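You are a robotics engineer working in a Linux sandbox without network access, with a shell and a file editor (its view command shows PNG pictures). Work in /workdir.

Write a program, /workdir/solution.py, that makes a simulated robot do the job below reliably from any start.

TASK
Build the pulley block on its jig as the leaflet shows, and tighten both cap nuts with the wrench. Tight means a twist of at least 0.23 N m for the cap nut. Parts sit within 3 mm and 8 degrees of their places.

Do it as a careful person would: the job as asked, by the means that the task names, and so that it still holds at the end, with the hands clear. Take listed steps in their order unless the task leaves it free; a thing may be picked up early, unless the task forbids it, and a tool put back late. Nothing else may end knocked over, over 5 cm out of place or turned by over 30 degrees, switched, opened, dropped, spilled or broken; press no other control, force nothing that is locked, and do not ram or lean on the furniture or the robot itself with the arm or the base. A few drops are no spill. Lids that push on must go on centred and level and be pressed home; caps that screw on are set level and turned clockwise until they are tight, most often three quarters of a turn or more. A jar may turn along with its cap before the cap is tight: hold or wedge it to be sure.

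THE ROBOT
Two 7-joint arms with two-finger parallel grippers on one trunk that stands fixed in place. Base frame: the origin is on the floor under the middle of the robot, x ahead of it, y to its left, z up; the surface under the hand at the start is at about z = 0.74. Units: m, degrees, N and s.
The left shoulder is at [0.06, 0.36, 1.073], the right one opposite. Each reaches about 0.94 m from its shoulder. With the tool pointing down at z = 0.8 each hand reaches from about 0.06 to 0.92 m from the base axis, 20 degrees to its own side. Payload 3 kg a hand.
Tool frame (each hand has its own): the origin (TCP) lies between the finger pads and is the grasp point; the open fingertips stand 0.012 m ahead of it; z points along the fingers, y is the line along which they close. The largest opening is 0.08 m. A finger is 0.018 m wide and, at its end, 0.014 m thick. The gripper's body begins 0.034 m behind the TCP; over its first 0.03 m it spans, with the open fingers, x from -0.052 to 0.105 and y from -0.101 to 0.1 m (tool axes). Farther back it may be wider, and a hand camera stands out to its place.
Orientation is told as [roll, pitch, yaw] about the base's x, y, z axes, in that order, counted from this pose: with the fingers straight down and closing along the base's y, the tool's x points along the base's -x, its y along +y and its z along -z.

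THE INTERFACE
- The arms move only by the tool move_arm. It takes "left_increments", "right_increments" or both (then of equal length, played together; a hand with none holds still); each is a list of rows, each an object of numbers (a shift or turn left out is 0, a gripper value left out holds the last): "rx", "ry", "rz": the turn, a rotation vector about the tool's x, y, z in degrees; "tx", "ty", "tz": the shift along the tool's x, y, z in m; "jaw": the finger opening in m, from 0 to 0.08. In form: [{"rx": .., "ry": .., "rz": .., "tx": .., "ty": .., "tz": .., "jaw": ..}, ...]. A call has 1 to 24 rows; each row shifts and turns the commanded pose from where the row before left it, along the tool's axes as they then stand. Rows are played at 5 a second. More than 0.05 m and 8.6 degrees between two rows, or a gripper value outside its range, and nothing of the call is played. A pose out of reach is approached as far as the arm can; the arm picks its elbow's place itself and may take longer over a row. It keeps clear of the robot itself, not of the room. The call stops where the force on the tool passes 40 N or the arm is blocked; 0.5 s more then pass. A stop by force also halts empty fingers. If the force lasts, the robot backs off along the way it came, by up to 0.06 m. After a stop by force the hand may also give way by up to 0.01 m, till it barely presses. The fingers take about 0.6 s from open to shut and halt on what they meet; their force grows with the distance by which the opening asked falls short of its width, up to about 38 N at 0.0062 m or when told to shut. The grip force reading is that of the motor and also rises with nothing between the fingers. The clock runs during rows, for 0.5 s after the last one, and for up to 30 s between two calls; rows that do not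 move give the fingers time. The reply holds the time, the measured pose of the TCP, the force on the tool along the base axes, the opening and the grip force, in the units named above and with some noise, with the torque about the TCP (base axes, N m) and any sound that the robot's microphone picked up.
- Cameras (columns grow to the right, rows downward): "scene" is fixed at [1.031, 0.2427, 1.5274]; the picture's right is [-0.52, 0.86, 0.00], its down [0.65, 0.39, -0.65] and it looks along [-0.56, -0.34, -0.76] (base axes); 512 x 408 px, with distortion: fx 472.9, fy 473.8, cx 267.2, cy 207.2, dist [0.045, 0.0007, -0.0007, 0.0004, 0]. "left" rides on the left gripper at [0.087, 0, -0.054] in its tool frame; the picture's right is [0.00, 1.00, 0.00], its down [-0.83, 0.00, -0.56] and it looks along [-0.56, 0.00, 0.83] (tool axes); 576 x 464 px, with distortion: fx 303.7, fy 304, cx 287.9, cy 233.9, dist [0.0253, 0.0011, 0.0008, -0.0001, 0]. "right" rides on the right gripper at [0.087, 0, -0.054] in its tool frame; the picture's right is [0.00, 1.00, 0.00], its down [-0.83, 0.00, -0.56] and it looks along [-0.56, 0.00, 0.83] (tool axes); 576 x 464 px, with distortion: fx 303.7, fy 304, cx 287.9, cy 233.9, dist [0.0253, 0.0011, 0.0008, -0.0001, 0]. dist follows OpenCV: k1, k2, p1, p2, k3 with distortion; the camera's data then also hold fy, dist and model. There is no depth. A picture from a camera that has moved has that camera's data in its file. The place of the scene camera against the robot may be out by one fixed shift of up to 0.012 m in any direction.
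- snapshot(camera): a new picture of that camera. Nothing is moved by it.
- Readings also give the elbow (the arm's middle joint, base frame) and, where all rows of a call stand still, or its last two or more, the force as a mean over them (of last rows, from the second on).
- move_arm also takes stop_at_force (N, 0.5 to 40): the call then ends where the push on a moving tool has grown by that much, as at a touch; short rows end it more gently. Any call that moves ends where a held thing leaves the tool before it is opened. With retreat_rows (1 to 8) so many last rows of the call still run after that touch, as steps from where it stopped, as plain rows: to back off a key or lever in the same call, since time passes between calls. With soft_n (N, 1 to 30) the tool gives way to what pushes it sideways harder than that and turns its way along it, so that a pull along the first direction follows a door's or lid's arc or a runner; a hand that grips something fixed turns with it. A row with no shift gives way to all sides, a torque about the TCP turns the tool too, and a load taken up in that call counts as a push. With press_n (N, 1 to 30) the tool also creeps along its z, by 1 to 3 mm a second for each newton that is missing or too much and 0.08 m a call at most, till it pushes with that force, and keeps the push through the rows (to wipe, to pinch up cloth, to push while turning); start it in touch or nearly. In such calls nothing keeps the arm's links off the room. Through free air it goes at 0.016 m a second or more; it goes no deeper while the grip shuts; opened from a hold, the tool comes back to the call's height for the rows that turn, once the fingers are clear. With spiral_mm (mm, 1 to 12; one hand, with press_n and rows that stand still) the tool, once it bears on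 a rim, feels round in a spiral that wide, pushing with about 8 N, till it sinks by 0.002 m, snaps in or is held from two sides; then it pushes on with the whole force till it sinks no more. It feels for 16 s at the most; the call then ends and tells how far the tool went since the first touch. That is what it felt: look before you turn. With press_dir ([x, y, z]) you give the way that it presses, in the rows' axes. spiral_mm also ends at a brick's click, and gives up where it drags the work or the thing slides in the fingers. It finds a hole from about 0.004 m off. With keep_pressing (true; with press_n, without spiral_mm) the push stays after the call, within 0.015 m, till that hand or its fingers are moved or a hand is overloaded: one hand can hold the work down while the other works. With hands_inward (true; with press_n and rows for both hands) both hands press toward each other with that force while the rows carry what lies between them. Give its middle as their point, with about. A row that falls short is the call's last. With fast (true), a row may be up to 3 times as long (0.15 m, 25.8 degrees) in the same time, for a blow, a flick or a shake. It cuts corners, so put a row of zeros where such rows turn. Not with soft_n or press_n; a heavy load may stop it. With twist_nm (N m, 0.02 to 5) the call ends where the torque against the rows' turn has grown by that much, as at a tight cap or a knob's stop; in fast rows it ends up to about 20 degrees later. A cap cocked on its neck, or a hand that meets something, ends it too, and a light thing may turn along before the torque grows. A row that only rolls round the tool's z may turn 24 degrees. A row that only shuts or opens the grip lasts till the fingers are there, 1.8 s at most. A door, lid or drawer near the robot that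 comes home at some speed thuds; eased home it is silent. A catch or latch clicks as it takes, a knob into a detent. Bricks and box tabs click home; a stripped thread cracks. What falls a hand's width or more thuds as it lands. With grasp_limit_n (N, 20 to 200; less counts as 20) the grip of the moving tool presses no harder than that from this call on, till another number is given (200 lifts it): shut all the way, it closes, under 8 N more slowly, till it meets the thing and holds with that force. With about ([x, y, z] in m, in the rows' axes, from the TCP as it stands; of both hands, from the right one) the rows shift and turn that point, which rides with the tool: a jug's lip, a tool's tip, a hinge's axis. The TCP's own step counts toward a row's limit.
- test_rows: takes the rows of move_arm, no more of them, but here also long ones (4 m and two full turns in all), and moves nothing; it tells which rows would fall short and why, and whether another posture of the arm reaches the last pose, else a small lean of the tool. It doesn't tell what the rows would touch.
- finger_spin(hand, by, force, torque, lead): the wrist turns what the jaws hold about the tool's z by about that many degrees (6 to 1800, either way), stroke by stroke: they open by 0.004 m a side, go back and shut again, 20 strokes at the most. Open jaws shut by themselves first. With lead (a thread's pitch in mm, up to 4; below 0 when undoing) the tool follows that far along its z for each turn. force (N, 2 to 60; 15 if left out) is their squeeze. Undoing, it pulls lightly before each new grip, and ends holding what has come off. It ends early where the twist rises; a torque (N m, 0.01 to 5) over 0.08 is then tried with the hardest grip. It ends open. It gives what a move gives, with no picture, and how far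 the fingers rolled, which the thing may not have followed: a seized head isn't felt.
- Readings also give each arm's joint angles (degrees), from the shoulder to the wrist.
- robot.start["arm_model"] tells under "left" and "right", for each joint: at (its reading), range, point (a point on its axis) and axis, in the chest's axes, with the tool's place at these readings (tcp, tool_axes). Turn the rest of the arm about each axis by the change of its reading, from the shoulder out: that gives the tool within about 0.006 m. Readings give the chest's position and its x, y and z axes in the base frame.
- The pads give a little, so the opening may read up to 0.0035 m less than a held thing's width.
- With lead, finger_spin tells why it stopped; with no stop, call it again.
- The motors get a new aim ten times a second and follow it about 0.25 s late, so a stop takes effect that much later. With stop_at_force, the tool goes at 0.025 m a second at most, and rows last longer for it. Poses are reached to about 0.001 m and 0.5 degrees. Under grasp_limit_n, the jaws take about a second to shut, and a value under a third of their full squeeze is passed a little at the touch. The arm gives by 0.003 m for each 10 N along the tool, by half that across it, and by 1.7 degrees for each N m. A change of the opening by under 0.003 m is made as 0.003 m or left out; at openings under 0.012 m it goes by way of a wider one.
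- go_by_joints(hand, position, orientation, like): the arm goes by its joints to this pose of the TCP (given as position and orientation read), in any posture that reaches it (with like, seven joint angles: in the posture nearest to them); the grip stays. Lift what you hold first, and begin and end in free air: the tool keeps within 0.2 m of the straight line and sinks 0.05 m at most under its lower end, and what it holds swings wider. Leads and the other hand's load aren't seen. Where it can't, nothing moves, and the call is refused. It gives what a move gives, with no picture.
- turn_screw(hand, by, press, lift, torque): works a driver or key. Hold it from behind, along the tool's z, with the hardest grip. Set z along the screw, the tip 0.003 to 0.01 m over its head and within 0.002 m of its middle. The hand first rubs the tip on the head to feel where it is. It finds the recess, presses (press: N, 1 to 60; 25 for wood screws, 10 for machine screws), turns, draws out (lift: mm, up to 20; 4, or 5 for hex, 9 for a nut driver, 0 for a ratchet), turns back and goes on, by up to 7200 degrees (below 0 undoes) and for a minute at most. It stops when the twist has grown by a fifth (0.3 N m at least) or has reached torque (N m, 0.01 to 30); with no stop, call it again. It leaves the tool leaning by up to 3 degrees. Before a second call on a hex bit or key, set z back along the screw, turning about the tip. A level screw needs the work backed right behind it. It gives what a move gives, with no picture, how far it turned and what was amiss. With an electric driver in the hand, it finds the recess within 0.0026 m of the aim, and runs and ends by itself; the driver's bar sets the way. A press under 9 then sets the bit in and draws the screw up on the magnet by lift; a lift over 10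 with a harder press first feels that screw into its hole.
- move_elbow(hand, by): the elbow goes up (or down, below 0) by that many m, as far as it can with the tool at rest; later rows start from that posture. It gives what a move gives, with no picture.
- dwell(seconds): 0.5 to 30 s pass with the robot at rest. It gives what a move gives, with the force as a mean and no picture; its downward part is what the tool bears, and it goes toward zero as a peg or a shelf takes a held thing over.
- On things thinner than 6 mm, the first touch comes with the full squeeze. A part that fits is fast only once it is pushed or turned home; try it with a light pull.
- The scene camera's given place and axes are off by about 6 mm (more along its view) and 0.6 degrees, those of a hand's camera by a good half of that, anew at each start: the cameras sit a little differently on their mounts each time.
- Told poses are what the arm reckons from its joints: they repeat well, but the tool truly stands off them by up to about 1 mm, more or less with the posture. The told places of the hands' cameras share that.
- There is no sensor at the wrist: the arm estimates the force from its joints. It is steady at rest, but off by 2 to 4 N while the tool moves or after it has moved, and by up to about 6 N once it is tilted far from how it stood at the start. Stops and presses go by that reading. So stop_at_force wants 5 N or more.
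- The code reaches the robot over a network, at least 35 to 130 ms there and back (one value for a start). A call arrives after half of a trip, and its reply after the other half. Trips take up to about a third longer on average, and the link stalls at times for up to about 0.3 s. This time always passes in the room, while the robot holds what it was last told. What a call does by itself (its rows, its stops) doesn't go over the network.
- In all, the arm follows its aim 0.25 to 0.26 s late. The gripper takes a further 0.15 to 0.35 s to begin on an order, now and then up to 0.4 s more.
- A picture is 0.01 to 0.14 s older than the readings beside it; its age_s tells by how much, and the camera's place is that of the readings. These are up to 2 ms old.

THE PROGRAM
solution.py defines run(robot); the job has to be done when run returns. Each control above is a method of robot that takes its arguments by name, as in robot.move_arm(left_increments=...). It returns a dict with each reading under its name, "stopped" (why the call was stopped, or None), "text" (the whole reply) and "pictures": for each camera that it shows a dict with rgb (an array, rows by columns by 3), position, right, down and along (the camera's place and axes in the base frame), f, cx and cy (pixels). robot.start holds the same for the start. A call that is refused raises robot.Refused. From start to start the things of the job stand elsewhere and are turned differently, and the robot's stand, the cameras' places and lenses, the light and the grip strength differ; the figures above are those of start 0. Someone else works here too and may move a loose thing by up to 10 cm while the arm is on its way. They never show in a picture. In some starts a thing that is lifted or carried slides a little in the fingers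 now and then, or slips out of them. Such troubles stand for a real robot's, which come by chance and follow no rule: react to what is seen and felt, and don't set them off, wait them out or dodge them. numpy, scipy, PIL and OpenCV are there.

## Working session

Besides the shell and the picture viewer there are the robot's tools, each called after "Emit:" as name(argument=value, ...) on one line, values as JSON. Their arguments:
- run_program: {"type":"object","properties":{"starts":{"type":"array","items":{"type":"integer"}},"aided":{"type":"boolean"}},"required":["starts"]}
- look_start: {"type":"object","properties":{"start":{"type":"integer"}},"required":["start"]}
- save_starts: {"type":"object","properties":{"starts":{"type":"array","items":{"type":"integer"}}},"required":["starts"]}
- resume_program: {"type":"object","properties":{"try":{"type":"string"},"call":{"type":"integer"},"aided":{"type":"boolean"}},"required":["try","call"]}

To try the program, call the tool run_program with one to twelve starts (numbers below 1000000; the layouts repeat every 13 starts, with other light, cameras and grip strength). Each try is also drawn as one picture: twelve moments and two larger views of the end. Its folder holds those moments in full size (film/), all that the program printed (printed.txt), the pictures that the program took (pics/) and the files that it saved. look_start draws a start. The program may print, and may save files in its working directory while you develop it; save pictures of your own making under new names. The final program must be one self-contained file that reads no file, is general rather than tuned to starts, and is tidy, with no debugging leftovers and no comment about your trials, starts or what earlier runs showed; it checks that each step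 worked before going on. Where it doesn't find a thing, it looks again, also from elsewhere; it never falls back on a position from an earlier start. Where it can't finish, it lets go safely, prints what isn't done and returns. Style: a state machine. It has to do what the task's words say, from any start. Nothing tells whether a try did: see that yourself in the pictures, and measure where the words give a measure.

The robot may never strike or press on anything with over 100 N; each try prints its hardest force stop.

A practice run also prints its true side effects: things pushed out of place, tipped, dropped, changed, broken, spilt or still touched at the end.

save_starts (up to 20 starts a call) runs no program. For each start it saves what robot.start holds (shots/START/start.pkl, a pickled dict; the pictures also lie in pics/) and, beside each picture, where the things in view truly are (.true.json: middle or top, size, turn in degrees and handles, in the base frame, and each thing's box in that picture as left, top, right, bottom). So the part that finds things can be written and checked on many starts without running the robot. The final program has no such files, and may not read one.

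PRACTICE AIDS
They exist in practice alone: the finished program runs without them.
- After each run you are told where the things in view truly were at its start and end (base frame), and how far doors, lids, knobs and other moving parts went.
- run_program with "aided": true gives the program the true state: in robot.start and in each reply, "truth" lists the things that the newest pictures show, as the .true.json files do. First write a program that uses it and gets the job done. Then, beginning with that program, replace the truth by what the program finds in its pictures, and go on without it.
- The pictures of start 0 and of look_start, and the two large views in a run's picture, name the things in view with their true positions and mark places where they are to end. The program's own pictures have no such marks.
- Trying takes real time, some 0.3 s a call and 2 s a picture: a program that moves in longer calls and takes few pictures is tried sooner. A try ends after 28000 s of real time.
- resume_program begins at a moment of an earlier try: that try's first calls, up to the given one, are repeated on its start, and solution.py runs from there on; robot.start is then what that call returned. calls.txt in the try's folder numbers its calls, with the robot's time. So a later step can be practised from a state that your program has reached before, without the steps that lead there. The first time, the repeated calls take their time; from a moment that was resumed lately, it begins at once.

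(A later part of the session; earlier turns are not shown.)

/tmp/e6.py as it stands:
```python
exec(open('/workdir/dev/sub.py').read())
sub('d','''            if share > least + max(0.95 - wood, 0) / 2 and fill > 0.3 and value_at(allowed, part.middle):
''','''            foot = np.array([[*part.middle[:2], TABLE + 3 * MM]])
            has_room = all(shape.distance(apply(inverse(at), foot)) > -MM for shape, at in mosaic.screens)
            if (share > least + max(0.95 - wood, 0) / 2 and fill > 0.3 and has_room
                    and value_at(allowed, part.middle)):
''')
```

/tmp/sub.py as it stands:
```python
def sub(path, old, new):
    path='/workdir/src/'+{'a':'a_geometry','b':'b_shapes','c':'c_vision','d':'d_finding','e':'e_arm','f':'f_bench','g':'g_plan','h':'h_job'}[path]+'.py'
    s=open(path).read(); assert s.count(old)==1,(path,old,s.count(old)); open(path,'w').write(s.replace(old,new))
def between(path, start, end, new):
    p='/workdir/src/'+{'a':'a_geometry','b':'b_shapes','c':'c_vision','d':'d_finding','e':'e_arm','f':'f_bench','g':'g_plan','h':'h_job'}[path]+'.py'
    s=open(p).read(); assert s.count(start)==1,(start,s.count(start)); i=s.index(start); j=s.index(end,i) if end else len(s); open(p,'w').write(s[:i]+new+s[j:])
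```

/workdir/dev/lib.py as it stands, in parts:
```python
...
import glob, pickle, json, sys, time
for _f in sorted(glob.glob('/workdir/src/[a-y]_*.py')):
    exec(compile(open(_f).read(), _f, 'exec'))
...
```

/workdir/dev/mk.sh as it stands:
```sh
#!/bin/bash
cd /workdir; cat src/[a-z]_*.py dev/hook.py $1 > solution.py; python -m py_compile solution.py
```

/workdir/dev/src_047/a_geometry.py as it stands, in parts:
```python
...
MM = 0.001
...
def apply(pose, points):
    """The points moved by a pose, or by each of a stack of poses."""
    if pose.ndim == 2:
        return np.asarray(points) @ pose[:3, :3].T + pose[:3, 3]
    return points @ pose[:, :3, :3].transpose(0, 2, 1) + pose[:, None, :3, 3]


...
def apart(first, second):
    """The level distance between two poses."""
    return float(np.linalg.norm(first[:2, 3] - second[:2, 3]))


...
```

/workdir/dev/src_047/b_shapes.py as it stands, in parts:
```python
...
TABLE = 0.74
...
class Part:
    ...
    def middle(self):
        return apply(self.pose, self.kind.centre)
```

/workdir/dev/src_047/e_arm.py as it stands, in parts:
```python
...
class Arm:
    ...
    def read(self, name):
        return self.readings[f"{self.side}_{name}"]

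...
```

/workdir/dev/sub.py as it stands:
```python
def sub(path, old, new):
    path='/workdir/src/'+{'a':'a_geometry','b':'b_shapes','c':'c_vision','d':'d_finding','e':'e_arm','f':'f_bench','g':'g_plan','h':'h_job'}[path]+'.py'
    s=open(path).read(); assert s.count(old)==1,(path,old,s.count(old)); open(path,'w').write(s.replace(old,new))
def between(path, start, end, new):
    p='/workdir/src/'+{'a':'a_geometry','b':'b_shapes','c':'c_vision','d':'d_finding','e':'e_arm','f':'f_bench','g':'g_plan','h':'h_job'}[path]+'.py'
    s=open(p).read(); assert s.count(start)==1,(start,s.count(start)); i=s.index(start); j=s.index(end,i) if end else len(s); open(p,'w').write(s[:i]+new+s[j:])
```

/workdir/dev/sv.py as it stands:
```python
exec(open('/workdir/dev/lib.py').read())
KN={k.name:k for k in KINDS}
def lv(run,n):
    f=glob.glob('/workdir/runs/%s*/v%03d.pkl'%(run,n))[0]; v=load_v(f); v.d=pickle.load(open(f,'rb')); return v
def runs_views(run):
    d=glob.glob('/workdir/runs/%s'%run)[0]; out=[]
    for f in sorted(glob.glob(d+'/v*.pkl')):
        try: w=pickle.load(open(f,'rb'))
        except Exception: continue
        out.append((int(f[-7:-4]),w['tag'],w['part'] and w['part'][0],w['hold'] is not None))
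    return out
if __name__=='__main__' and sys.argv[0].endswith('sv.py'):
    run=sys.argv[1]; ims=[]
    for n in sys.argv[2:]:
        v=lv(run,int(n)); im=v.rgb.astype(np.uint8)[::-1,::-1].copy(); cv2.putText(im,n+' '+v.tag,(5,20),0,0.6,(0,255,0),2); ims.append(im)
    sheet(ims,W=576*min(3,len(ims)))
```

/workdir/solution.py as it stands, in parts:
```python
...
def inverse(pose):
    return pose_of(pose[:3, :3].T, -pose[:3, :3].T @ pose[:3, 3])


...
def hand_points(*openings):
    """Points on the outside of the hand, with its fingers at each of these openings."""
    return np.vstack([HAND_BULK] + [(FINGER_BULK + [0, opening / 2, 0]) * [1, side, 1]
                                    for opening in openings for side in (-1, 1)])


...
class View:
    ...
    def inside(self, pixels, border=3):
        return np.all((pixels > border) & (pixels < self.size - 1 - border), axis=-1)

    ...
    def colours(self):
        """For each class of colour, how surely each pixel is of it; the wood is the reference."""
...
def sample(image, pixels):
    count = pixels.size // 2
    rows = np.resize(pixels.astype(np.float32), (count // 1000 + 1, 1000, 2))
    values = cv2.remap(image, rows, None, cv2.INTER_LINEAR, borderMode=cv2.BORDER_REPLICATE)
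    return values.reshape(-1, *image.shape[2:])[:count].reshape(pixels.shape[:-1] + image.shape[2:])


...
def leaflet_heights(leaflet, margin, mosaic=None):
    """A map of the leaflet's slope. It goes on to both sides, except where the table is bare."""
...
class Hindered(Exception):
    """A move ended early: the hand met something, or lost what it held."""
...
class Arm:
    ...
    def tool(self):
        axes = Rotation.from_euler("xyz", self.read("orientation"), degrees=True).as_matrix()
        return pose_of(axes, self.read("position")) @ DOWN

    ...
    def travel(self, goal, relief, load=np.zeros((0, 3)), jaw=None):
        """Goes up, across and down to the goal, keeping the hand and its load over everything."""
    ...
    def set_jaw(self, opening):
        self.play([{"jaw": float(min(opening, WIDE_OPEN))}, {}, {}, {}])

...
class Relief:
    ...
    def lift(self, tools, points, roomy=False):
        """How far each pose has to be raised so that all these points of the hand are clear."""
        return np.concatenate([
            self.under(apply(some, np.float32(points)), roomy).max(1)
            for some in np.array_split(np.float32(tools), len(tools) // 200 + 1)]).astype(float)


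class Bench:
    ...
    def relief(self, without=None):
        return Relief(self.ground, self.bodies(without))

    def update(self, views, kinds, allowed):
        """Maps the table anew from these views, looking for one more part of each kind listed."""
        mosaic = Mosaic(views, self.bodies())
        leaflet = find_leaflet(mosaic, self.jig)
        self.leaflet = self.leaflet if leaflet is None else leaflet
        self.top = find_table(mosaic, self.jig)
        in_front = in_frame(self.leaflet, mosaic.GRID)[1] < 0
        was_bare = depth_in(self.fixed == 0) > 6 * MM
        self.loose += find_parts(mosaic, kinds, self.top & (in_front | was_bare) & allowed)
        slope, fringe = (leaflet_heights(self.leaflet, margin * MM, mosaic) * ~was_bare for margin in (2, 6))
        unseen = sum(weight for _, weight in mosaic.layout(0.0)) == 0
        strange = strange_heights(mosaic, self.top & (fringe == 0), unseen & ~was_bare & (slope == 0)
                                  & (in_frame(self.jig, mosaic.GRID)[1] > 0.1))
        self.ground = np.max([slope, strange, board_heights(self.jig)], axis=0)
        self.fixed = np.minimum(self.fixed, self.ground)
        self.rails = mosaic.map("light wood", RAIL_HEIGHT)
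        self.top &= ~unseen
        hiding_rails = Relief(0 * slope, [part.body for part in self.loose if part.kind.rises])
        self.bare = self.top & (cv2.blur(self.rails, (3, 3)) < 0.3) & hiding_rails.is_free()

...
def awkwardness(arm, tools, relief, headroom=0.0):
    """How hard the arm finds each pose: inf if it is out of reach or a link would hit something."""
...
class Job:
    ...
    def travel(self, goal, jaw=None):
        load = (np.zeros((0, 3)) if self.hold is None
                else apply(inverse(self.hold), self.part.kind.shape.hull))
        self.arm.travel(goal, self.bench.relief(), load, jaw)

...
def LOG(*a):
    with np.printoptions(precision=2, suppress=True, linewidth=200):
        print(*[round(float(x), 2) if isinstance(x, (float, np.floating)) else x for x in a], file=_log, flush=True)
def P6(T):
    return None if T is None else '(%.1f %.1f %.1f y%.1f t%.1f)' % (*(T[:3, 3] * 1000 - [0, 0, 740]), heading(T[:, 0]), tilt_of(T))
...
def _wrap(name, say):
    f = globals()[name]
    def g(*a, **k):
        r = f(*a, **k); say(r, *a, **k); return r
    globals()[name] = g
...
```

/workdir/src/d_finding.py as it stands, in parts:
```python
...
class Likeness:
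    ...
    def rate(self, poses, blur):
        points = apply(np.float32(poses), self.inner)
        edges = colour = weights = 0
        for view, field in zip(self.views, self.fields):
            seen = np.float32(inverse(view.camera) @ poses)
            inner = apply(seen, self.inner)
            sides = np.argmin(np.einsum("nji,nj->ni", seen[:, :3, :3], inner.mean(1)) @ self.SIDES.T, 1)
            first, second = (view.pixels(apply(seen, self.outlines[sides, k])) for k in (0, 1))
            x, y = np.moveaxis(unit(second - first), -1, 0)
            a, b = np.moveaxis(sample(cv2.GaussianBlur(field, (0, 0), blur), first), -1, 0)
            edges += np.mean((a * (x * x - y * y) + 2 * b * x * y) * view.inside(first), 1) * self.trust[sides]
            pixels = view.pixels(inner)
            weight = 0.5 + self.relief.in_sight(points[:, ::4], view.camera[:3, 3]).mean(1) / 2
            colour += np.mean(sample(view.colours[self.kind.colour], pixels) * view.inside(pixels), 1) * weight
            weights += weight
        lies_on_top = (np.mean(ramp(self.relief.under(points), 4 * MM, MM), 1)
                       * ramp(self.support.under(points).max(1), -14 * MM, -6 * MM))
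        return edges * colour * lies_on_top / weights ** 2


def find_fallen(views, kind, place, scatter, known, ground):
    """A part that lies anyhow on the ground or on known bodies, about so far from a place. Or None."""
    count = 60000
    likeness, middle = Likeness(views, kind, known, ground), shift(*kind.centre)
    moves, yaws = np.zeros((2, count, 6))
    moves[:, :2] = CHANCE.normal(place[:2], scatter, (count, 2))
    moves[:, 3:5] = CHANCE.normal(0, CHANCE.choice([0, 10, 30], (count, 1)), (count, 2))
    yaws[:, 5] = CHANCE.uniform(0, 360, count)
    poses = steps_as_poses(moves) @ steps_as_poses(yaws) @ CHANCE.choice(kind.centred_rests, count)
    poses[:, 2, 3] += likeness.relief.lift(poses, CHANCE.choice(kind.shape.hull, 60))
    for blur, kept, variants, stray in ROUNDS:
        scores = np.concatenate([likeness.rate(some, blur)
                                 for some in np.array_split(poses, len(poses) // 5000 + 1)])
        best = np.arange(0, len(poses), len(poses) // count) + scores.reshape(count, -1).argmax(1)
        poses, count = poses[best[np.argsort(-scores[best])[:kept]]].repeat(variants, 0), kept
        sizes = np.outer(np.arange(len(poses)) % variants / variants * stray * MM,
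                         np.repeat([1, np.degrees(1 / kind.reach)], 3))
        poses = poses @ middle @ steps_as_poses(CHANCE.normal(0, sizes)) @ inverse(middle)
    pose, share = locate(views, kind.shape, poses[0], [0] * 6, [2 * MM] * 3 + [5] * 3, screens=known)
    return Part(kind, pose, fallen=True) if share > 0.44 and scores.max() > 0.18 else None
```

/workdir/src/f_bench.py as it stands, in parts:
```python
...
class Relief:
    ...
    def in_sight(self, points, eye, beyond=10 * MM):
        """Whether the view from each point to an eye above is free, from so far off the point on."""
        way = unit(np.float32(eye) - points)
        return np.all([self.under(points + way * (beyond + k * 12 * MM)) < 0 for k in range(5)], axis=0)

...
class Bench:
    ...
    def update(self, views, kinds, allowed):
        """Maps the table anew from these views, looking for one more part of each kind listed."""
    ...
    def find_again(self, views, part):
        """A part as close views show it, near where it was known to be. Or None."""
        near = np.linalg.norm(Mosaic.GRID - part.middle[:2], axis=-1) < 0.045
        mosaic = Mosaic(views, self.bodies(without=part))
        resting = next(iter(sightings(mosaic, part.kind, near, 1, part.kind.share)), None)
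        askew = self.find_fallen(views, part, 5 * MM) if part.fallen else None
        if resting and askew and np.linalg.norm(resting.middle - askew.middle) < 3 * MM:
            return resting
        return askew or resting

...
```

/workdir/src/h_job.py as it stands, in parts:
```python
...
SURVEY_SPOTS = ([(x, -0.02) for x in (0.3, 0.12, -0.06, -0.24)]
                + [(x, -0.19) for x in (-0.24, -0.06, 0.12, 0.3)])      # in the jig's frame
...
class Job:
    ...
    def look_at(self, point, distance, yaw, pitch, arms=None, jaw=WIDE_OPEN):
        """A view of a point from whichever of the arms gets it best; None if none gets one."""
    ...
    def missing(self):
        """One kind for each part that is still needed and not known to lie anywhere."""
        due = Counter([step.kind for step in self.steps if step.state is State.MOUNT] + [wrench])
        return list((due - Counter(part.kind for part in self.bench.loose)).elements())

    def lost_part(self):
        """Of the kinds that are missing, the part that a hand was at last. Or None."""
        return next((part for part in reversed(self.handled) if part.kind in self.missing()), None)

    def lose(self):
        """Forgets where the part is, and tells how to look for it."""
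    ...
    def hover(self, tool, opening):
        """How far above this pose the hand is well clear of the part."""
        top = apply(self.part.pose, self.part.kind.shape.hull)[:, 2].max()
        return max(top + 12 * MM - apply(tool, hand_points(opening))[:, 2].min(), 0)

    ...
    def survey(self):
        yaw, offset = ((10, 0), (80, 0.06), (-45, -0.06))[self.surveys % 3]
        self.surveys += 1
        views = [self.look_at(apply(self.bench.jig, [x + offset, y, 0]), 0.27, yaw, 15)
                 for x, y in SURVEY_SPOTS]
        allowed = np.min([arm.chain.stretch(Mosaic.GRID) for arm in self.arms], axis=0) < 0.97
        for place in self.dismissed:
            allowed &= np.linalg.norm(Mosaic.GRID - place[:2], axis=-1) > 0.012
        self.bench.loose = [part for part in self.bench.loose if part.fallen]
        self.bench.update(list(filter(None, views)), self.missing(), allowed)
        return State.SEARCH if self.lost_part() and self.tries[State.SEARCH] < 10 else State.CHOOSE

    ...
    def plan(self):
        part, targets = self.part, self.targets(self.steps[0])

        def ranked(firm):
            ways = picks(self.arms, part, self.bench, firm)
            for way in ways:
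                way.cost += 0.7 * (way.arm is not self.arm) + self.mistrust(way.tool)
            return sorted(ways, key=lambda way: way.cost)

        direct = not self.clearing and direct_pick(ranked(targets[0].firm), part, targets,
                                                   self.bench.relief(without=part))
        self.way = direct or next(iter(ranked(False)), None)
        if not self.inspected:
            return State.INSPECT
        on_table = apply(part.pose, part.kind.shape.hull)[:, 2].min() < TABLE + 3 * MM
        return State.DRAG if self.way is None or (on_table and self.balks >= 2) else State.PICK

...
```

```bash
cd /workdir; python3 /tmp/e6.py; cat > /tmp/e7.py <<'E'
exec(open('/workdir/dev/sub.py').read())
sub('b','''        return apply(self.pose, self.kind.centre)
''','''        return apply(self.pose, self.kind.centre)

    @property
    def box(self):
        """The lowest and the highest corner of a box around it."""
        return np.percentile(apply(self.pose, self.kind.shape.hull), (0, 100), axis=0)
''')
sub('f','np.linalg.norm(resting.middle - askew.middle) < 3 * MM','abs(resting.box - askew.box).max() < 3 * MM')
sub('h','''        top = apply(self.part.pose, self.part.kind.shape.hull)[:, 2].max()
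        return max(top + 12 * MM - apply''','''        return max(self.part.box[1, 2] + 12 * MM - apply''')
sub('h','on_table = apply(part.pose, part.kind.shape.hull)[:, 2].min() < TABLE','on_table = part.box[0, 2] < TABLE')
sub('h','''        return next((part for part in reversed(self.handled) if part.kind in self.missing()), None)
''','''        return next((part for part in reversed(self.handled)
                     if part.kind in self.missing() and part not in self.bench.mounted), None)
''')
sub('h','''        self.bench.loose = [part for part in self.bench.loose if part.fallen]
        self.bench.update(list(filter(None, views)), self.missing(), allowed)
''','''        earlier, bench.loose = bench.loose, [part for part in bench.loose if part.fallen]
        bench.update(list(filter(None, views)), self.missing(), allowed)
        for part in earlier:
            if part.kind in self.missing() and all(apart(part.pose, new.pose) > 0.02 for new in bench.loose):
                bench.loose.append(part)    # overlooked, maybe: a close look will tell
''')
sub('h','''        self.surveys += 1
        views = [self.look_at(apply(self.bench.jig, [x + offset, y, 0]), 0.27, yaw, 15)
                 for x, y in SURVEY_SPOTS]
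''','''        self.surveys += 1
        bench = self.bench
        views = [self.look_at(apply(bench.jig, [x + offset, y, 0]), 0.27, yaw, 15) for x, y in SURVEY_SPOTS]
''')
E
python3 /tmp/e7.py; sleep 540; wc -l /tmp/fe?.txt
```

```text
  58 /tmp/fe0.txt
  67 /tmp/fe1.txt
 125 total
```

```bash
cd /workdir; while pgrep -f feval.py >/dev/null; do sleep 5; done; python3 - <<'E'
L=[l.split() for l in open('/tmp/fe_new.txt')]
T=[l for l in L if int(l[-5][1:])<=13]; F=[l for l in L if int(l[-5][1:])>13]
print(len(T),len(F))
print('true, low:',' | '.join(' '.join(l[:-1]) for l in sorted(T,key=lambda l:float(l[-4])*float(l[-3]))[:30]))
print('true, err>2:',' | '.join(' '.join(l[:-1]) for l in T if int(l[-5][1:])>2))
print('false:',' | '.join(' '.join(l[:-1]) for l in F))
E
```

```text
122 23
true, low: 69 INS llar e12 0.08 0.34 n | 64 INS llar e5 0.08 0.40 n | 56 INS llar e7 0.07 0.50 n | 87 SEA llar e0 0.11 0.70 n | 5 SEA nut e1 0.18 0.44 Y | 84 SEA llar e0 0.13 0.70 n | 79 SEA llar e0 0.15 0.61 n | 141 SEA llar e0 0.18 0.57 n | 142 SEA llar e0 0.19 0.54 Y | 85 SEA llar e0 0.15 0.72 n | 139 SEA llar e0 0.24 0.51 Y | 78 SEA llar e0 0.17 0.72 n | 86 SEA llar e0 0.17 0.72 n | 88 SEA llar e0 0.17 0.77 n | 120 SEA disc e0 0.17 0.78 n | 61 SEA llar e1 0.23 0.58 Y | 67 SEA llar e0 0.23 0.58 Y | 144 INS llar e0 0.27 0.50 Y | 54 INS llar e0 0.23 0.59 Y | 59 SEA llar e0 0.23 0.60 Y | 6 SEA ench e0 0.28 0.51 Y | 7 INS ench e0 0.29 0.50 Y | 55 SEA llar e0 0.22 0.66 Y | 60 SEA llar e0 0.24 0.61 Y | 65 SEA llar e0 0.22 0.67 Y | 140 INS llar e0 0.28 0.54 Y | 15 INS llar e0 0.31 0.49 Y | 68 SEA llar e0 0.25 0.61 Y | 12 SEA llar e11 0.26 0.59 Y | 57 SEA llar e0 0.22 0.70 Y
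true, err>2: 12 SEA llar e11 0.26 0.59 Y | 56 INS llar e7 0.07 0.50 n | 64 INS llar e5 0.08 0.40 n | 69 INS llar e12 0.08 0.34 n
false: 47 INS disc e76 0.21 0.50 Y | 48 INS disc e76 0.19 0.50 Y | 58 INS llar e167 0.05 0.47 n | 62 INS llar e19 0.08 0.38 n | 66 INS llar e17 0.09 0.40 n | 77 INS llar e164 0.05 0.34 n | 80 SEA llar e93 0.13 0.36 n | 82 INS llar e173 0.09 0.45 n | 89 INS llar e121 0.03 0.34 n | 114 SEA disc e137 0.17 0.34 n | 115 INS disc e145 0.14 0.38 n | 116 SEA disc e149 0.18 0.47 n | 117 INS disc e147 0.16 0.40 n | 118 SEA disc e47 0.12 0.28 n | 119 INS disc e149 0.17 0.47 n | 121 INS disc e162 0.18 0.43 n | 122 SEA disc e155 0.18 0.39 n | 123 INS disc e153 0.17 0.68 n | 124 SEA disc e161 0.14 0.66 n | 125 INS disc e295 0.22 0.53 Y | 126 SEA disc e319 0.17 0.50 n | 127 SEA disc e269 0.16 0.24 n | 128 INS disc e271 0.12 0.38 n
```

```bash
cd /workdir; python3 - <<'E'
S=dict(late=.55,ench=.4,hook=.42,eave=.6,disc=.5,eeve=.48,llar=.47,nut=.32)
L=[l.split() for l in open('/tmp/fe_new.txt')]
for k in S:
    print(k,'T',sorted(round(float(l[-3])+2*float(l[-4])-S[k],2) for l in L if l[2]==k and int(l[-5][1:])<=4)[:8],'F',sorted(round(float(l[-3])+2*float(l[-4])-S[k],2) for l in L if l[2]==k and int(l[-5][1:])>13)[-6:])
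E
cat > /tmp/e8.py <<'E'
exec(open('/workdir/dev/sub.py').read())
sub('d','if share > 0.44 and scores.max() > 0.18 else None','if share + 2 * scores.max() > kind.share + 0.38 else None')
E
python3 /tmp/e8.py; awk 'length>108 {print FILENAME": "FNR": "length}' src/*.py
```

```text
late T [1.22, 1.3, 1.37, 1.45, 1.47, 1.48, 1.49, 1.52] F []
ench T [0.67, 0.68] F []
hook T [0.96, 0.99, 1.04, 1.09, 1.09, 1.13, 1.14, 1.15] F []
eave T [1.44, 1.45, 1.48, 1.48, 1.61, 1.63, 1.67, 1.68] F []
disc T [0.62, 0.71, 0.8, 0.85, 1.18, 1.19, 1.25, 1.46] F [0.34, 0.38, 0.42, 0.44, 0.47, 0.52]
eeve T [0.76, 0.78, 0.95, 0.96, 1.08, 1.14] F []
llar T [0.44, 0.45, 0.45, 0.46, 0.49, 0.52, 0.55, 0.57] F [-0.03, 0.07, 0.1, 0.11, 0.15, 0.16]
nut T [0.48] F []
src/d_finding.py: 414: 111
src/d_finding.py: 417: 111
src/f_bench.py: 87: 109
src/h_job.py: 300: 109
```

```bash
cd /workdir; cat > /tmp/e9.py <<'E'
exec(open('/workdir/dev/sub.py').read())
sub('d','''            edges += np.mean((a * (x * x - y * y) + 2 * b * x * y) * view.inside(first), 1) * self.trust[sides]
            pixels = view.pixels(inner)
            weight = 0.5 + self.relief.in_sight(points[:, ::4], view.camera[:3, 3]).mean(1) / 2
            colour += np.mean(sample(view.colours[self.kind.colour], pixels) * view.inside(pixels), 1) * weight
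''','''            aligned = (a * (x * x - y * y) + 2 * b * x * y) * view.inside(first)
            pixels = view.pixels(inner)
            coloured = sample(view.colours[self.kind.colour], pixels) * view.inside(pixels)
            weight = 0.5 + self.relief.in_sight(points[:, ::4], view.camera[:3, 3]).mean(1) / 2
            edges += self.trust[sides] * aligned.mean(1)
            colour += weight * coloured.mean(1)
''')
sub('f','''        slope, fringe = (leaflet_heights(self.leaflet, margin * MM, mosaic) * ~was_bare for margin in (2, 6))
''','''        slope, fringe = (leaflet_heights(self.leaflet, margin, mosaic) * ~was_bare
                         for margin in (2 * MM, 6 * MM))
''')
sub('h','''        for part in earlier:
            if part.kind in self.missing() and all(apart(part.pose, new.pose) > 0.02 for new in bench.loose):
                bench.loose.append(part)    # overlooked, maybe: a close look will tell
''','''        for old in earlier:
            if old.kind in self.missing() and all(apart(old.pose, new.pose) > 0.02 for new in bench.loose):
                bench.loose.append(old)     # overlooked, maybe: a close look will tell
''')
E
python3 /tmp/e9.py; cat > dev/x3.py <<'E'


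_R = np.random.default_rng(); _dropped = set()
def _dropping(name):
    f = getattr(Job, name)
    def g(self):
        if self.steps[0].text in _dropped or len(self.steps) < 3: return f(self)
        _dropped.add(self.steps[0].text)
        if len(self.steps) > 5 and _R.random() > (0.15 if self.part.kind is plate else 0.4): return f(self)
        rel = self.bench.relief(); pts = np.vstack([hand_points(self.arm.opening, self.way.grip.opening), apply(inverse(self.hold), self.part.kind.shape.hull)])
        mode = _R.choice(3, p=[0.25, 0.35, 0.4])
        for _ in range(50):
            pose = self.end.pose.copy()
            loc = [np.array([_R.normal(0, 0.05), _R.uniform(0.035, 0.1), 0]), apply(inverse(self.bench.jig), apply(pose, self.part.kind.centre)) * [1, 1, 0] + [*_R.normal(0, 0.003, 2), 0], np.array([_R.normal(0, 0.05), _R.uniform(-0.06, 0.03), 0])][mode]
            pose[:3, 3] += apply(self.bench.jig, loc) - apply(pose, self.part.kind.centre); tool = pose @ self.hold
            tool[2, 3] += rel.lift(tool[None], pts, roomy=True)[0] + 3 * MM
            if np.isfinite(awkwardness(self.arm, tool[None], rel, 0.05)[0]): break
        LOG('LETGO', self.part.kind.name, mode, loc * 1e3, P6(tool))
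        self.travel(tool); self.arm.set_jaw(self.way.grip.opening)
        raise Hindered('let go for practice')
    setattr(Job, name, g)
_dropping('mount'); _dropping('fit')
_wrap('best_drag', lambda r, arms, part, bench, fut: LOG('   drag', P6(part.pose), r and (r[0].side, P6(r[1]), r[2] * 1e3)))
E
bash dev/mk.sh "dev/x3.py"; python3 -m pyflakes solution.py 2>&1 | head; cat dev/dry.py | head -50
```

```text
python3.13: No module named pyflakes
exec(open('/workdir/dev/st.py').read())
R=np.random.default_rng(1)
def fresh(s):
    d=pickle.load(open('/workdir/dev/bench%d.pkl'%s,'rb')); j=Dry(Fake(s))
    b=j.bench=Bench(d['jig'],d['leaflet']); b.fixed=d['ground']; b.top,b.ground,b.rails=d['top'],d['ground'],d['light']; b.bare=b.top&(cv2.blur(b.rails,(3,3))<0.3); b.loose=[Part(KN[n],p) for n,p in d['parts']]
    b.bare&=Relief(0*b.ground,[p.body for p in b.loose if p.kind.rises]).is_free()
    j.surveys=1; j.out=[]; j.arm=j.arms[0]; return j
def jitter(pose,mm,deg): return shift(*R.normal(0,mm*MM,2))@about_middle(Shape(Prism(circle(1),0,1)),pose,R.normal(0,deg))
class Dry(Job):
    def inspect(s): s.inspected=True; s.part.pose=jitter(s.part.pose,0.5,0.5); return State.PLAN
    def survey(s): s.out.append('SURVEY!'); return State.CHOOSE
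    def pick(s):
        s.arm=s.way.arm; s.hold=nudged(inverse(s.part.pose)@s.way.tool,R.normal(0,1,6)*[4e-4,2e-4,4e-4,.3,.3,.3]); s.bench.loose.remove(s.part)
        if s.part.kind is wrench and s.wrench_home is None: s.wrench_home=s.part.pose
        s.out.append('%s %s%.0f c%.1f'%(s.part.kind.name[-4:],s.arm.side[0],180-tilt_of(s.way.tool),s.way.cost)+('x%d'%(s.way.grip.frame[0,3]*1e3) if s.part.kind is wrench else '')); return State.CARRY
    def lay_down(s,pose):
        s.out.append('LAY(%d,%d,y%d,t%d)'%(*pose[:2,3]*1e3,heading(pose[:,0]),tilt_of(pose))); s.hold=None; s.part.pose=jitter(pose,1,2); s.inspected=False; s.bench.loose.append(s.part)
    def mount(s):
        s.part.pose=s.end.pose; s.hold=None; s.bench.mounted.append(s.part)
        if s.part.kind is nut: s.part.pose=s.seat(s.steps[0])@turn(z=R.uniform(0,60)); s.nuts[s.steps[0].stud]=s.part; s.part.need=R.uniform(26,42)
        s.out.append('|'); return s.step_done()
    def fit(s):
        n=s.nuts[s.steps[0].stud]; a=min(s.end.swing,n.need); n.need-=a; n.pose=n.pose@turn(z=-a); s.out.append('fit c%.1f y%d s%d'%(s.end.cost,heading(s.end.pose[:,0]),s.end.swing)); return s.step_done() if n.need<=0 else State.CARRY
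    def put_back(s):
        p,lift=s.end.pose,s.end.lift; s.out.append('back t%.0f +%.0f'%(tilt_of(p),lift*1e3)); s.hold=None; return s.step_done()
    def finish(s): s.out.append('LEFT %d'%len(s.steps) if s.steps else 'OK')
if sys.argv[0].endswith('dry.py'):
    for n in map(int,sys.argv[1:]):
        t=time.time(); j=fresh(n%13)
        if n>=13:
            j.bench.mounted=[Part(s.kind,j.seat(s)@turn(z=R.uniform(0,60)*(s.kind is nut))) for s in STEPS[:10]]; j.steps=list(STEPS[10:]); j.bench.loose=[p for p in j.bench.loose if p.kind is wrench]
            j.nuts={-1:j.bench.mounted[8],1:j.bench.mounted[9]}
            for p in j.nuts.values(): p.need=R.uniform(26,42)
        j.state=State.CHOOSE; j.run(); print(n,' '.join(j.out),'%.0fs'%(time.time()-t),flush=True)
```

```bash
cd /workdir; export OMP_NUM_THREADS=1; (timeout 560 python3 dev/dry.py 0 2 4 6 8 10 12 > /tmp/dr0.txt 2>&1 & timeout 560 python3 dev/dry.py 1 3 5 7 9 11 > /tmp/dr1.txt 2>&1; wait); cat /tmp/dr0.txt /tmp/dr1.txt | python3 -c "
import sys,re
for l in sys.stdin:
    print(l.split()[0], re.findall(r'(\S+ [lr]\d+ c\S+ LAY\S+)',l), l.split()[-2:])"
```

```text
0 ['ench l8 c1.9x112 LAY(566,59,y0,t0)'] ['OK', '15s']
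2 [] ['OK', '18s']
4 ['nut l16 c5.9 LAY(609,42,y75,t90)', 'nut l15 c2.4 LAY(649,34,y-120,t90)', 'ench r11 c2.3x112 LAY(573,105,y-45,t0)'] ['OK', '28s']
6 ['nut l10 c4.6 LAY(549,182,y75,t90)', 'nut l0 c2.6 LAY(570,185,y59,t90)', 'ench r11 c2.8x92 LAY(453,80,y180,t0)'] ['OK', '27s']
8 ['nut l16 c4.4 LAY(610,54,y120,t90)', 'nut l0 c2.2 LAY(649,65,y-59,t90)', 'ench l18 c4.3x72 LAY(730,64,y-165,t0)'] ['OK', '37s']
10 ['nut l38 c5.5 LAY(489,42,y75,t90)', 'nut l8 c1.8 LAY(487,47,y-45,t90)'] ['OK', '34s']
12 ['ench l10 c3.1x72 LAY(690,204,y-165,t0)'] ['OK', '20s']
1 [] ['OK', '12s']
Traceback [] ['call', 'last):']
File [] ['in', '<module>']
j.state=State.CHOOSE; [] ["print(n,'", "'.join(j.out),'%.0fs'%(time.time()-t),flush=True)"]
~~~~~^^ [] ['~~~~~^^']
File [] ['in', 'run']
self.state [] ['getattr(self,', 'self.state.name.lower())()']
~~~~~~~~~~~~~~~~~~~~~~~~~~~~~~~~~~~~~~^^ [] ['~~~~~~~~~~~~~~~~~~~~~~~~~~~~~~~~~~~~~~^^']
File [] ['in', 'drag']
self.travel(shift(z=self.hover(tool, [] ['tool,', '0.0)']
~~~~~~~~~~~^^^^^^^^^^^^^^^^^^^^^^^^^^^^^^^^^^^^^^^^^^^^ [] ['~~~~~~~~~~~^^^^^^^^^^^^^^^^^^^^^^^^^^^^^^^^^^^^^^^^^^^^']
File [] ['in', 'travel']
self.arm.travel(goal, [] ['load,', 'jaw)']
~~~~~~~~~~~~~~~^^^^^^^^^^^^^^^^^^^^^^^^^^^^^^^^^^^^^^ [] ['~~~~~~~~~~~~~~~^^^^^^^^^^^^^^^^^^^^^^^^^^^^^^^^^^^^^^']
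File [] ['in', 'travel']
self.sweep(rising [] ['jaw,', 'len(rising))']
~~~~~~~~~~^^^^^^^^^^^^^^^^^^^^^^^^^^^^^^^^^^^^^^^^^^^^^ [] ['~~~~~~~~~~^^^^^^^^^^^^^^^^^^^^^^^^^^^^^^^^^^^^^^^^^^^^^']
File [] ['in', 'sweep']
if [] ['jaw,', 'jaw_row):']
~~~~~~~~~~~^^^^^^^^^^^^^^^^^^^^^ [] ['~~~~~~~~~~~^^^^^^^^^^^^^^^^^^^^^']
File [] ['in', 'follow']
return [] ['{}],', '**options)']
~~~~~~~~~^^^^^^^^^^^^^^^^^^^^^^^^^^^^ [] ['~~~~~~~~~^^^^^^^^^^^^^^^^^^^^^^^^^^^^']
File [] ['in', 'play']
if [] ['in', 'self.readings["text"]:']
~~~~~~~~~^^^^^^^^^^^^^^^^^^^^^^^ [] ['~~~~~~~~~^^^^^^^^^^^^^^^^^^^^^^^']
File [] ['in', 'call']
self.readings.update(getattr(self.robot, [] ['self.readings.update(getattr(self.robot,', 'control)(**arguments))']
~~~~~~~^^^^^^^^^^^^^^^^^^^^^ [] ['~~~~~~~^^^^^^^^^^^^^^^^^^^^^']
AttributeError: [] ['attribute', "'move_arm'"]
```

```bash
cd /workdir; export OMP_NUM_THREADS=1; sed -i "s#glob.glob('/workdir/src/\[a-y\]_\*.py')#glob.glob(__import__('os').environ.get('SRC','/workdir/src')+'/[a-y]_*.py')#" dev/lib.py; sed -i "s/^    def survey(s):/    def drag(s): s.out.append('DRAG! '+s.part.kind.name+str(np.round(s.part.middle*1e3))); return State.FINISH\n    def survey(s):/" dev/dry.py; (SRC=/workdir/dev/src_044 timeout 560 python3 dev/dry.py 1 3 5 7 9 11 4 > /tmp/dr0.txt 2>&1 & timeout 560 python3 dev/dry.py 1 3 5 7 9 11 > /tmp/dr1.txt 2>&1; wait); cat /tmp/dr0.txt /tmp/dr1.txt | python3 -c "
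import sys,re
for l in sys.stdin:
    print(l.split()[0], re.findall(r'(\S+ [lr]\d+ c\S+ LAY\S+)',l), l.split()[-7:])"
```

```text
1 [] ['y46', 's48', 'back', 't5', '+0', 'OK', '13s']
3 ['llar l0 c0.9 LAY(640,99,y-59,t0)'] ['cap', 'nut[868.', '17.', '751.]', 'LEFT', '13', '13s']
5 ['llar l0 c1.5 LAY(479,-119,y119,t0)'] ['y36', 's48', 'back', 't6', '+0', 'OK', '30s']
7 ['llar l8 c3.3 LAY(480,-60,y-14,t0)', 'ench r15 c2.8x72 LAY(600,87,y-149,t0)'] ['y48', 's48', 'back', 't15', '+0', 'OK', '30s']
9 [] ['y55', 's48', 'back', 't5', '+0', 'OK', '22s']
11 [] ['y-164', 's48', 'back', 't5', '+0', 'OK', '21s']
4 ['nut l22 c5.9 LAY(620,30,y0,t90)', 'nut l15 c2.3 LAY(622,9,y-165,t90)', 'ench r11 c2.3x112 LAY(589,63,y-14,t0)'] ['y171', 's48', 'back', 't10', '+0', 'OK', '29s']
1 [] ['y46', 's48', 'back', 't5', '+0', 'OK', '14s']
3 ['llar l0 c0.9 LAY(640,99,y-59,t0)'] ['cap', 'nut[868.', '17.', '751.]', 'LEFT', '13', '13s']
5 ['llar l0 c1.5 LAY(460,-100,y-14,t0)'] ['y36', 's48', 'back', 't6', '+0', 'OK', '27s']
7 ['llar l8 c3.3 LAY(480,-60,y-14,t0)', 'ench r15 c2.8x72 LAY(600,87,y-149,t0)'] ['y48', 's48', 'back', 't15', '+0', 'OK', '29s']
9 [] ['y55', 's48', 'back', 't5', '+0', 'OK', '21s']
11 [] ['y-164', 's48', 'back', 't5', '+0', 'OK', '21s']
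```

```bash
cd /workdir; for r in 042_start68 039_start55; do grep -E "^(DRAG|STAGE|PICK)|   plan|loose" runs/$r/log.txt | head -9 | cut -c1-260; done
```

```text
   loose [('late', 263, 149), ('ench', 334, -39), ('hook', 427, 55), ('eave', 831, 202), ('eave', 591, 151), ('disc', 416, 147), ('eeve', 721, 216), ('llar', 565, 225), ('llar', 586, -45), (' nut', 753, 29), (' nut', 848, -1)]
   plan ('left', '(586.1 -45.7 13.5 y90.0 t180.0)', np.float64(1.0), np.True_) clearing
PICK collar call 52 t142 v20
STAGE collar call 58 t152 v22
   plan ('left', '(840.2 -0.8 16.4 y-0.2 t150.0)', np.float64(7.2), False) clearing
PICK cap nut call 72 t187 v26
STAGE cap nut call 81 t215 v28
   plan ('left', '(721.6 215.5 30.1 y180.0 t180.0)', np.float64(0.0), np.True_) 
PICK sleeve call 97 t260 v32
   loose [('late', 263, 148), ('ench', 338, -40), ('hook', 428, 54), ('eave', 831, 201), ('eave', 592, 150), ('disc', 416, 146), ('eeve', 722, 215), ('llar', 566, 224), ('llar', 586, -47), (' nut', 753, 27), (' nut', 848, -3)]
   plan ('left', '(585.5 -46.9 13.5 y90.0 t180.0)', np.float64(0.8), np.True_) clearing
PICK collar call 52 t141 v20
STAGE collar call 61 t155 v22
   plan ('left', '(839.7 -2.4 16.4 y0.1 t150.0)', np.float64(7.6), False) clearing
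PICK cap nut call 79 t198 v26
   loose [('late', 263, 148), ('ench', 335, -38), ('hook', 428, 53), ('eave', 592, 149), ('eave', 831, 201), ('disc', 416, 146), ('eeve', 721, 214), ('llar', 720, -40), ('llar', 566, 224), (' nut', 753, 28), (' nut', 851, 5)]
   plan ('left', '(842.1 5.1 18.0 y-4.0 t142.5)', np.float64(6.8), False) clearing
PICK cap nut call 114 t309 v38
```

Emit:
run_program(starts=[48,50,46,47], aided=true)

```text
start 48: the program ran to its end; ended at 1552 s after 521 calls; force stops 0; side effects: none; picture: runs/048_start48/film.png
truly, at the start (base frame, m): long axle sleeve middle [0.747, -0.154, 0.758], turned -1.0 degrees; nylon sheave middle [0.712, -0.037, 0.748], turned -111.0 degrees; short collar middle [0.81, 0.04, 0.746], turned -110.0 degrees; nylon sheave middle [0.817, -0.093, 0.748], turned 71.0 degrees; short collar middle [0.726, 0.081, 0.746], turned 134.0 degrees; divider disc middle [0.506, 0.07, 0.748], turned -178.0 degrees; cheek plate middle [0.339, -0.054, 0.742], turned -171.0 degrees; lifting hook middle [0.49, -0.088, 0.747], turned -22.0 degrees; cap nut middle [0.32, -0.128, 0.748], turned 150.0 degrees; cap nut middle [0.602, 0.028, 0.748], turned 12.0 degrees; leaflet middle [0.584, -0.365, 0.873], turned -178.0 degrees; wrench middle [0.385, -0.19, 0.755], turned -180.0 degrees
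truly, at the end (base frame, m): long axle sleeve middle [0.676, -0.131, 0.782], turned -82.0 degrees; nylon sheave middle [0.676, -0.13, 0.772], turned -177.0 degrees; short collar middle [0.81, 0.04, 0.746], turned -110.0 degrees; nylon sheave middle [0.817, -0.093, 0.748], turned 71.0 degrees; short collar middle [0.726, 0.081, 0.746], turned 134.0 degrees; divider disc middle [0.579, -0.076, 0.769], turned -143.0 degrees; cheek plate middle [0.339, -0.054, 0.742], turned -171.0 degrees; lifting hook middle [0.49, -0.089, 0.747], turned -24.0 degrees; cap nut middle [0.32, -0.128, 0.748], turned 150.0 degrees; cap nut middle [0.602, 0.028, 0.748], turned 12.0 degrees
the first sheave on the sleeve: let go for practice
the disc on the sleeve: let go for practice
the disc on the sleeve: the disc did not come up
Not done: the disc on the sleeve
Not done: the second sheave on the sleeve
Not done: the first collar on its stud
Not done: the hook on its stud
Not done: the second collar on its stud
Not done: the cheek plate on both studs
Not done: a cap nut over the sheaves
Not done: a cap nut over the hook
Not done: tightening the nut over the hook
Not done: tightening the nut over the sheaves
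Not done: the wrench back in its place

start 50: the program ran to its end; ended at 2165 s after 726 calls; force stops 0; side effects: none; picture: runs/048_start50/film.png
truly, at the start (base frame, m): long axle sleeve middle [0.64, 0.057, 0.758], turned 15.0 degrees; nylon sheave middle [0.692, -0.006, 0.748], turned -73.0 degrees; short collar middle [0.719, 0.125, 0.746], turned 142.0 degrees; nylon sheave middle [0.601, -0.116, 0.748], turned -148.0 degrees; short collar middle [0.684, -0.219, 0.746], turned 155.0 degrees; divider disc middle [0.612, -0.297, 0.751], turned -91.0 degrees; cheek plate middle [0.615, -0.41, 0.752], turned -90.0 degrees; lifting hook middle [0.718, -0.373, 0.747], turned -12.0 degrees; cap nut middle [0.56, -0.206, 0.748], turned 30.0 degrees; cap nut middle [0.561, -0.481, 0.748], turned 100.0 degrees; red dripper middle [0.68, 0.17, 0.754], turned -90.0 degrees; blue dripper middle [0.6, 0.22, 0.754], turned -90.0 degrees; blanking cap middle [0.68, 0.29, 0.75], turned -90.0 degrees; yellow dripper middle [0.6, 0.34, 0.754], turned -90.0 degrees; wrench middle [0.84, -0.365, 0.755], turned -90.0 degrees; red dripper middle [0.68, 0.4, 0.754], turned -90.0 degrees
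truly, at the end (base frame, m): nylon sheave middle [0.78, -0.074, 0.772], turned 59.0 degrees; short collar middle [0.844, -0.059, 0.746], turned 152.0 degrees; nylon sheave middle [0.781, -0.074, 0.792], turned 178.0 degrees; short collar middle [0.78, -0.146, 0.77], turned 68.0 degrees; divider disc middle [0.78, -0.074, 0.782], turned -136.0 degrees; cheek plate middle [0.615, -0.41, 0.752], turned -90.0 degrees; lifting hook middle [0.777, -0.184, 0.781], turned -90.0 degrees; cap nut middle [0.56, -0.206, 0.748], turned 30.0 degrees; cap nut middle [0.561, -0.481, 0.748], turned 100.0 degrees
the sleeve on its stud: let go for practice
the first sheave on the sleeve: let go for practice
the second sheave on the sleeve: let go for practice
the second collar on its stud: let go for practice
Not done: the second collar on its stud
Not done: the cheek plate on both studs
Not done: a cap nut over the sheaves
Not done: a cap nut over the hook
Not done: tightening the nut over the hook
Not done: tightening the nut over the sheaves
Not done: the wrench back in its place

start 46: the program ran to its end; ended at 2099 s after 743 calls; force stops 0; side effects: none; picture: runs/048_start46/film.png
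truly, at the start (base frame, m): long axle sleeve middle [0.864, -0.035, 0.758], turned -52.0 degrees; nylon sheave middle [0.806, 0.106, 0.748], turned -110.0 degrees; short collar middle [0.686, -0.136, 0.746], turned 122.0 degrees; nylon sheave middle [0.605, 0.116, 0.748], turned 10.0 degrees; short collar middle [0.62, 0.052, 0.746], turned 162.0 degrees; divider disc middle [0.52, 0.121, 0.747], turned 175.0 degrees; cheek plate middle [0.34, 0.085, 0.752], turned 180.0 degrees; lifting hook middle [0.449, -0.004, 0.747], turned -179.0 degrees; cap nut middle [0.546, -0.027, 0.748], turned 118.0 degrees; cap nut middle [0.263, 0.146, 0.748], turned -155.0 degrees; leaflet middle [0.491, -0.289, 0.873], turned -175.0 degrees; wrench middle [0.385, -0.14, 0.755], turned -180.0 degrees
truly, at the end (base frame, m): 
the disc on the sleeve: let go for practice
the second sheave on the sleeve: let go for practice
the first collar on its stud: let go for practice
the second collar on its stud: let go for practice
Not done: the second collar on its stud
Not done: the cheek plate on both studs
Not done: a cap nut over the sheaves
Not done: a cap nut over the hook
Not done: tightening the nut over the hook
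Not done: tightening the nut over the sheaves
Not done: the wrench back in its place

start 47: the program ran to its end; ended at 2816 s after 998 calls; force stops 2, the hardest at 40 N; side effects: none; picture: runs/048_start47/film.png
truly, at the start (base frame, m): long axle sleeve middle [0.695, -0.076, 0.758], turned -53.0 degrees; nylon sheave middle [0.871, -0.13, 0.748], turned -174.0 degrees; short collar middle [0.559, -0.054, 0.746], turned 104.0 degrees; nylon sheave middle [0.708, -0.004, 0.748], turned -96.0 degrees; short collar middle [0.797, -0.033, 0.746], turned -149.0 degrees; divider disc middle [0.399, -0.078, 0.741], turned -178.0 degrees; cheek plate middle [0.34, 0.035, 0.752], turned 180.0 degrees; lifting hook middle [0.486, -0.086, 0.747], turned 91.0 degrees; cap nut middle [0.622, -0.064, 0.748], turned 51.0 degrees; cap nut middle [0.781, 0.034, 0.748], turned -81.0 degrees; leaflet middle [0.512, -0.333, 0.873], turned 178.0 degrees; wrench middle [0.385, -0.19, 0.755], turned -180.0 degrees
truly, at the end (base frame, m): nylon sheave middle [0.676, -0.129, 0.792], turned 80.0 degrees; short collar middle [0.604, -0.13, 0.77], turned -17.0 degrees; nylon sheave middle [0.676, -0.13, 0.772], turned 83.0 degrees; divider disc middle [0.676, -0.13, 0.782], turned -42.0 degrees; cheek plate middle [0.64, -0.13, 0.803], turned 179.0 degrees; lifting hook middle [0.566, -0.132, 0.782], turned 179.0 degrees; cap nut middle [0.676, -0.13, 0.815], turned 94.0 degrees; cap nut middle [0.604, -0.13, 0.815], turned -157.0 degrees; leaflet middle [0.508, -0.343, 0.873], turned 176.0 degrees
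the sleeve on its stud: let go for practice
the first sheave on the sleeve: stopped in row 14 (left hand): the force on the tool passed its limit at 40 N (the readings are from after the stop); the commanded pose is now the measured one
the second sheave on the sleeve: let go for practice
the first collar on its stud: let go for practice
the hook on its stud: let go for practice
the cheek plate on both studs: let go for practice
a cap nut over the sheaves: let go for practice
a cap nut over the hook: let go for practice
tightening the nut over the hook: stopped in row 12 (right hand): the held thing left the tool; the commanded pose is now the measured one
tightening the nut over the hook: the hand met something on its way down to the wrench
tightening the nut over the hook: the hand met something on its way down to the wrench
tightening the nut over the hook: let go for practice
The pulley block is built and both nuts are tight.
```

```bash
cd /workdir; f() { grep -n "" runs/$1/log.txt | sed -n "$2" | grep -vE "cpu|^[0-9]*:(SEARCH|INSPECT|RECOVER)|refine|loose|touch" | cut -c1-165 | head -$3; }; f 048_start48 '/LETGO disc/,$p' 50
```

```text
60:LETGO disc 2 [ 94.39 -45.5    0.  ] (546.5 -86.0 32.9 y135.2 t174.9)
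63:   fallen v66 ('(548.5 -77.3 8.5 y-107.9 t18.4)', 'true[-1, 1, 0] y36.0 t18')
65:   seen v69 [('(548.5 -77.5 7.9 y-0.8 t15.8)', 'true[-1, 1, 1] y36.0 t18')]
66:   fallen v69 ('(548.6 -77.5 8.1 y120.7 t16.5)', 'true[-1, 1, 0] y36.0 t18')
67:   plan ('left', '(547.4 -77.1 19.7 y-179.2 t165.0)', np.float64(7.9), np.True_) 
68:PICK disc call 204 t497 v70
70:   feel short -0.46 (547.5 -77.4 18.7 y-179.2 t164.8) [-0.7 -0.4  0.7]
71:   EXC Hindered('the disc did not come up') 
74:   fallen v74 None
75:SURVEY  call 224 t546 v75
79:   fallen v86 None
80:SURVEY  call 250 t629 v87
84:   fallen v98 None
85:SURVEY  call 274 t710 v99
89:   fallen v110 None
90:SURVEY  call 300 t792 v111
94:   fallen v122 None
95:SURVEY  call 325 t873 v123
99:   fallen v134 None
100:SURVEY  call 349 t956 v135
104:   fallen v146 None
105:SURVEY  call 374 t1037 v147
109:   fallen v158 None
110:SURVEY  call 400 t1118 v159
114:   fallen v170 None
115:SURVEY  call 424 t1199 v171
118:SURVEY  call 440 t1235 v179
121:SURVEY  call 456 t1291 v187
124:SURVEY  call 472 t1345 v195
127:SURVEY  call 488 t1404 v203
130:SURVEY  call 504 t1463 v211
133:FINISH  call 520 t1516 v219
```

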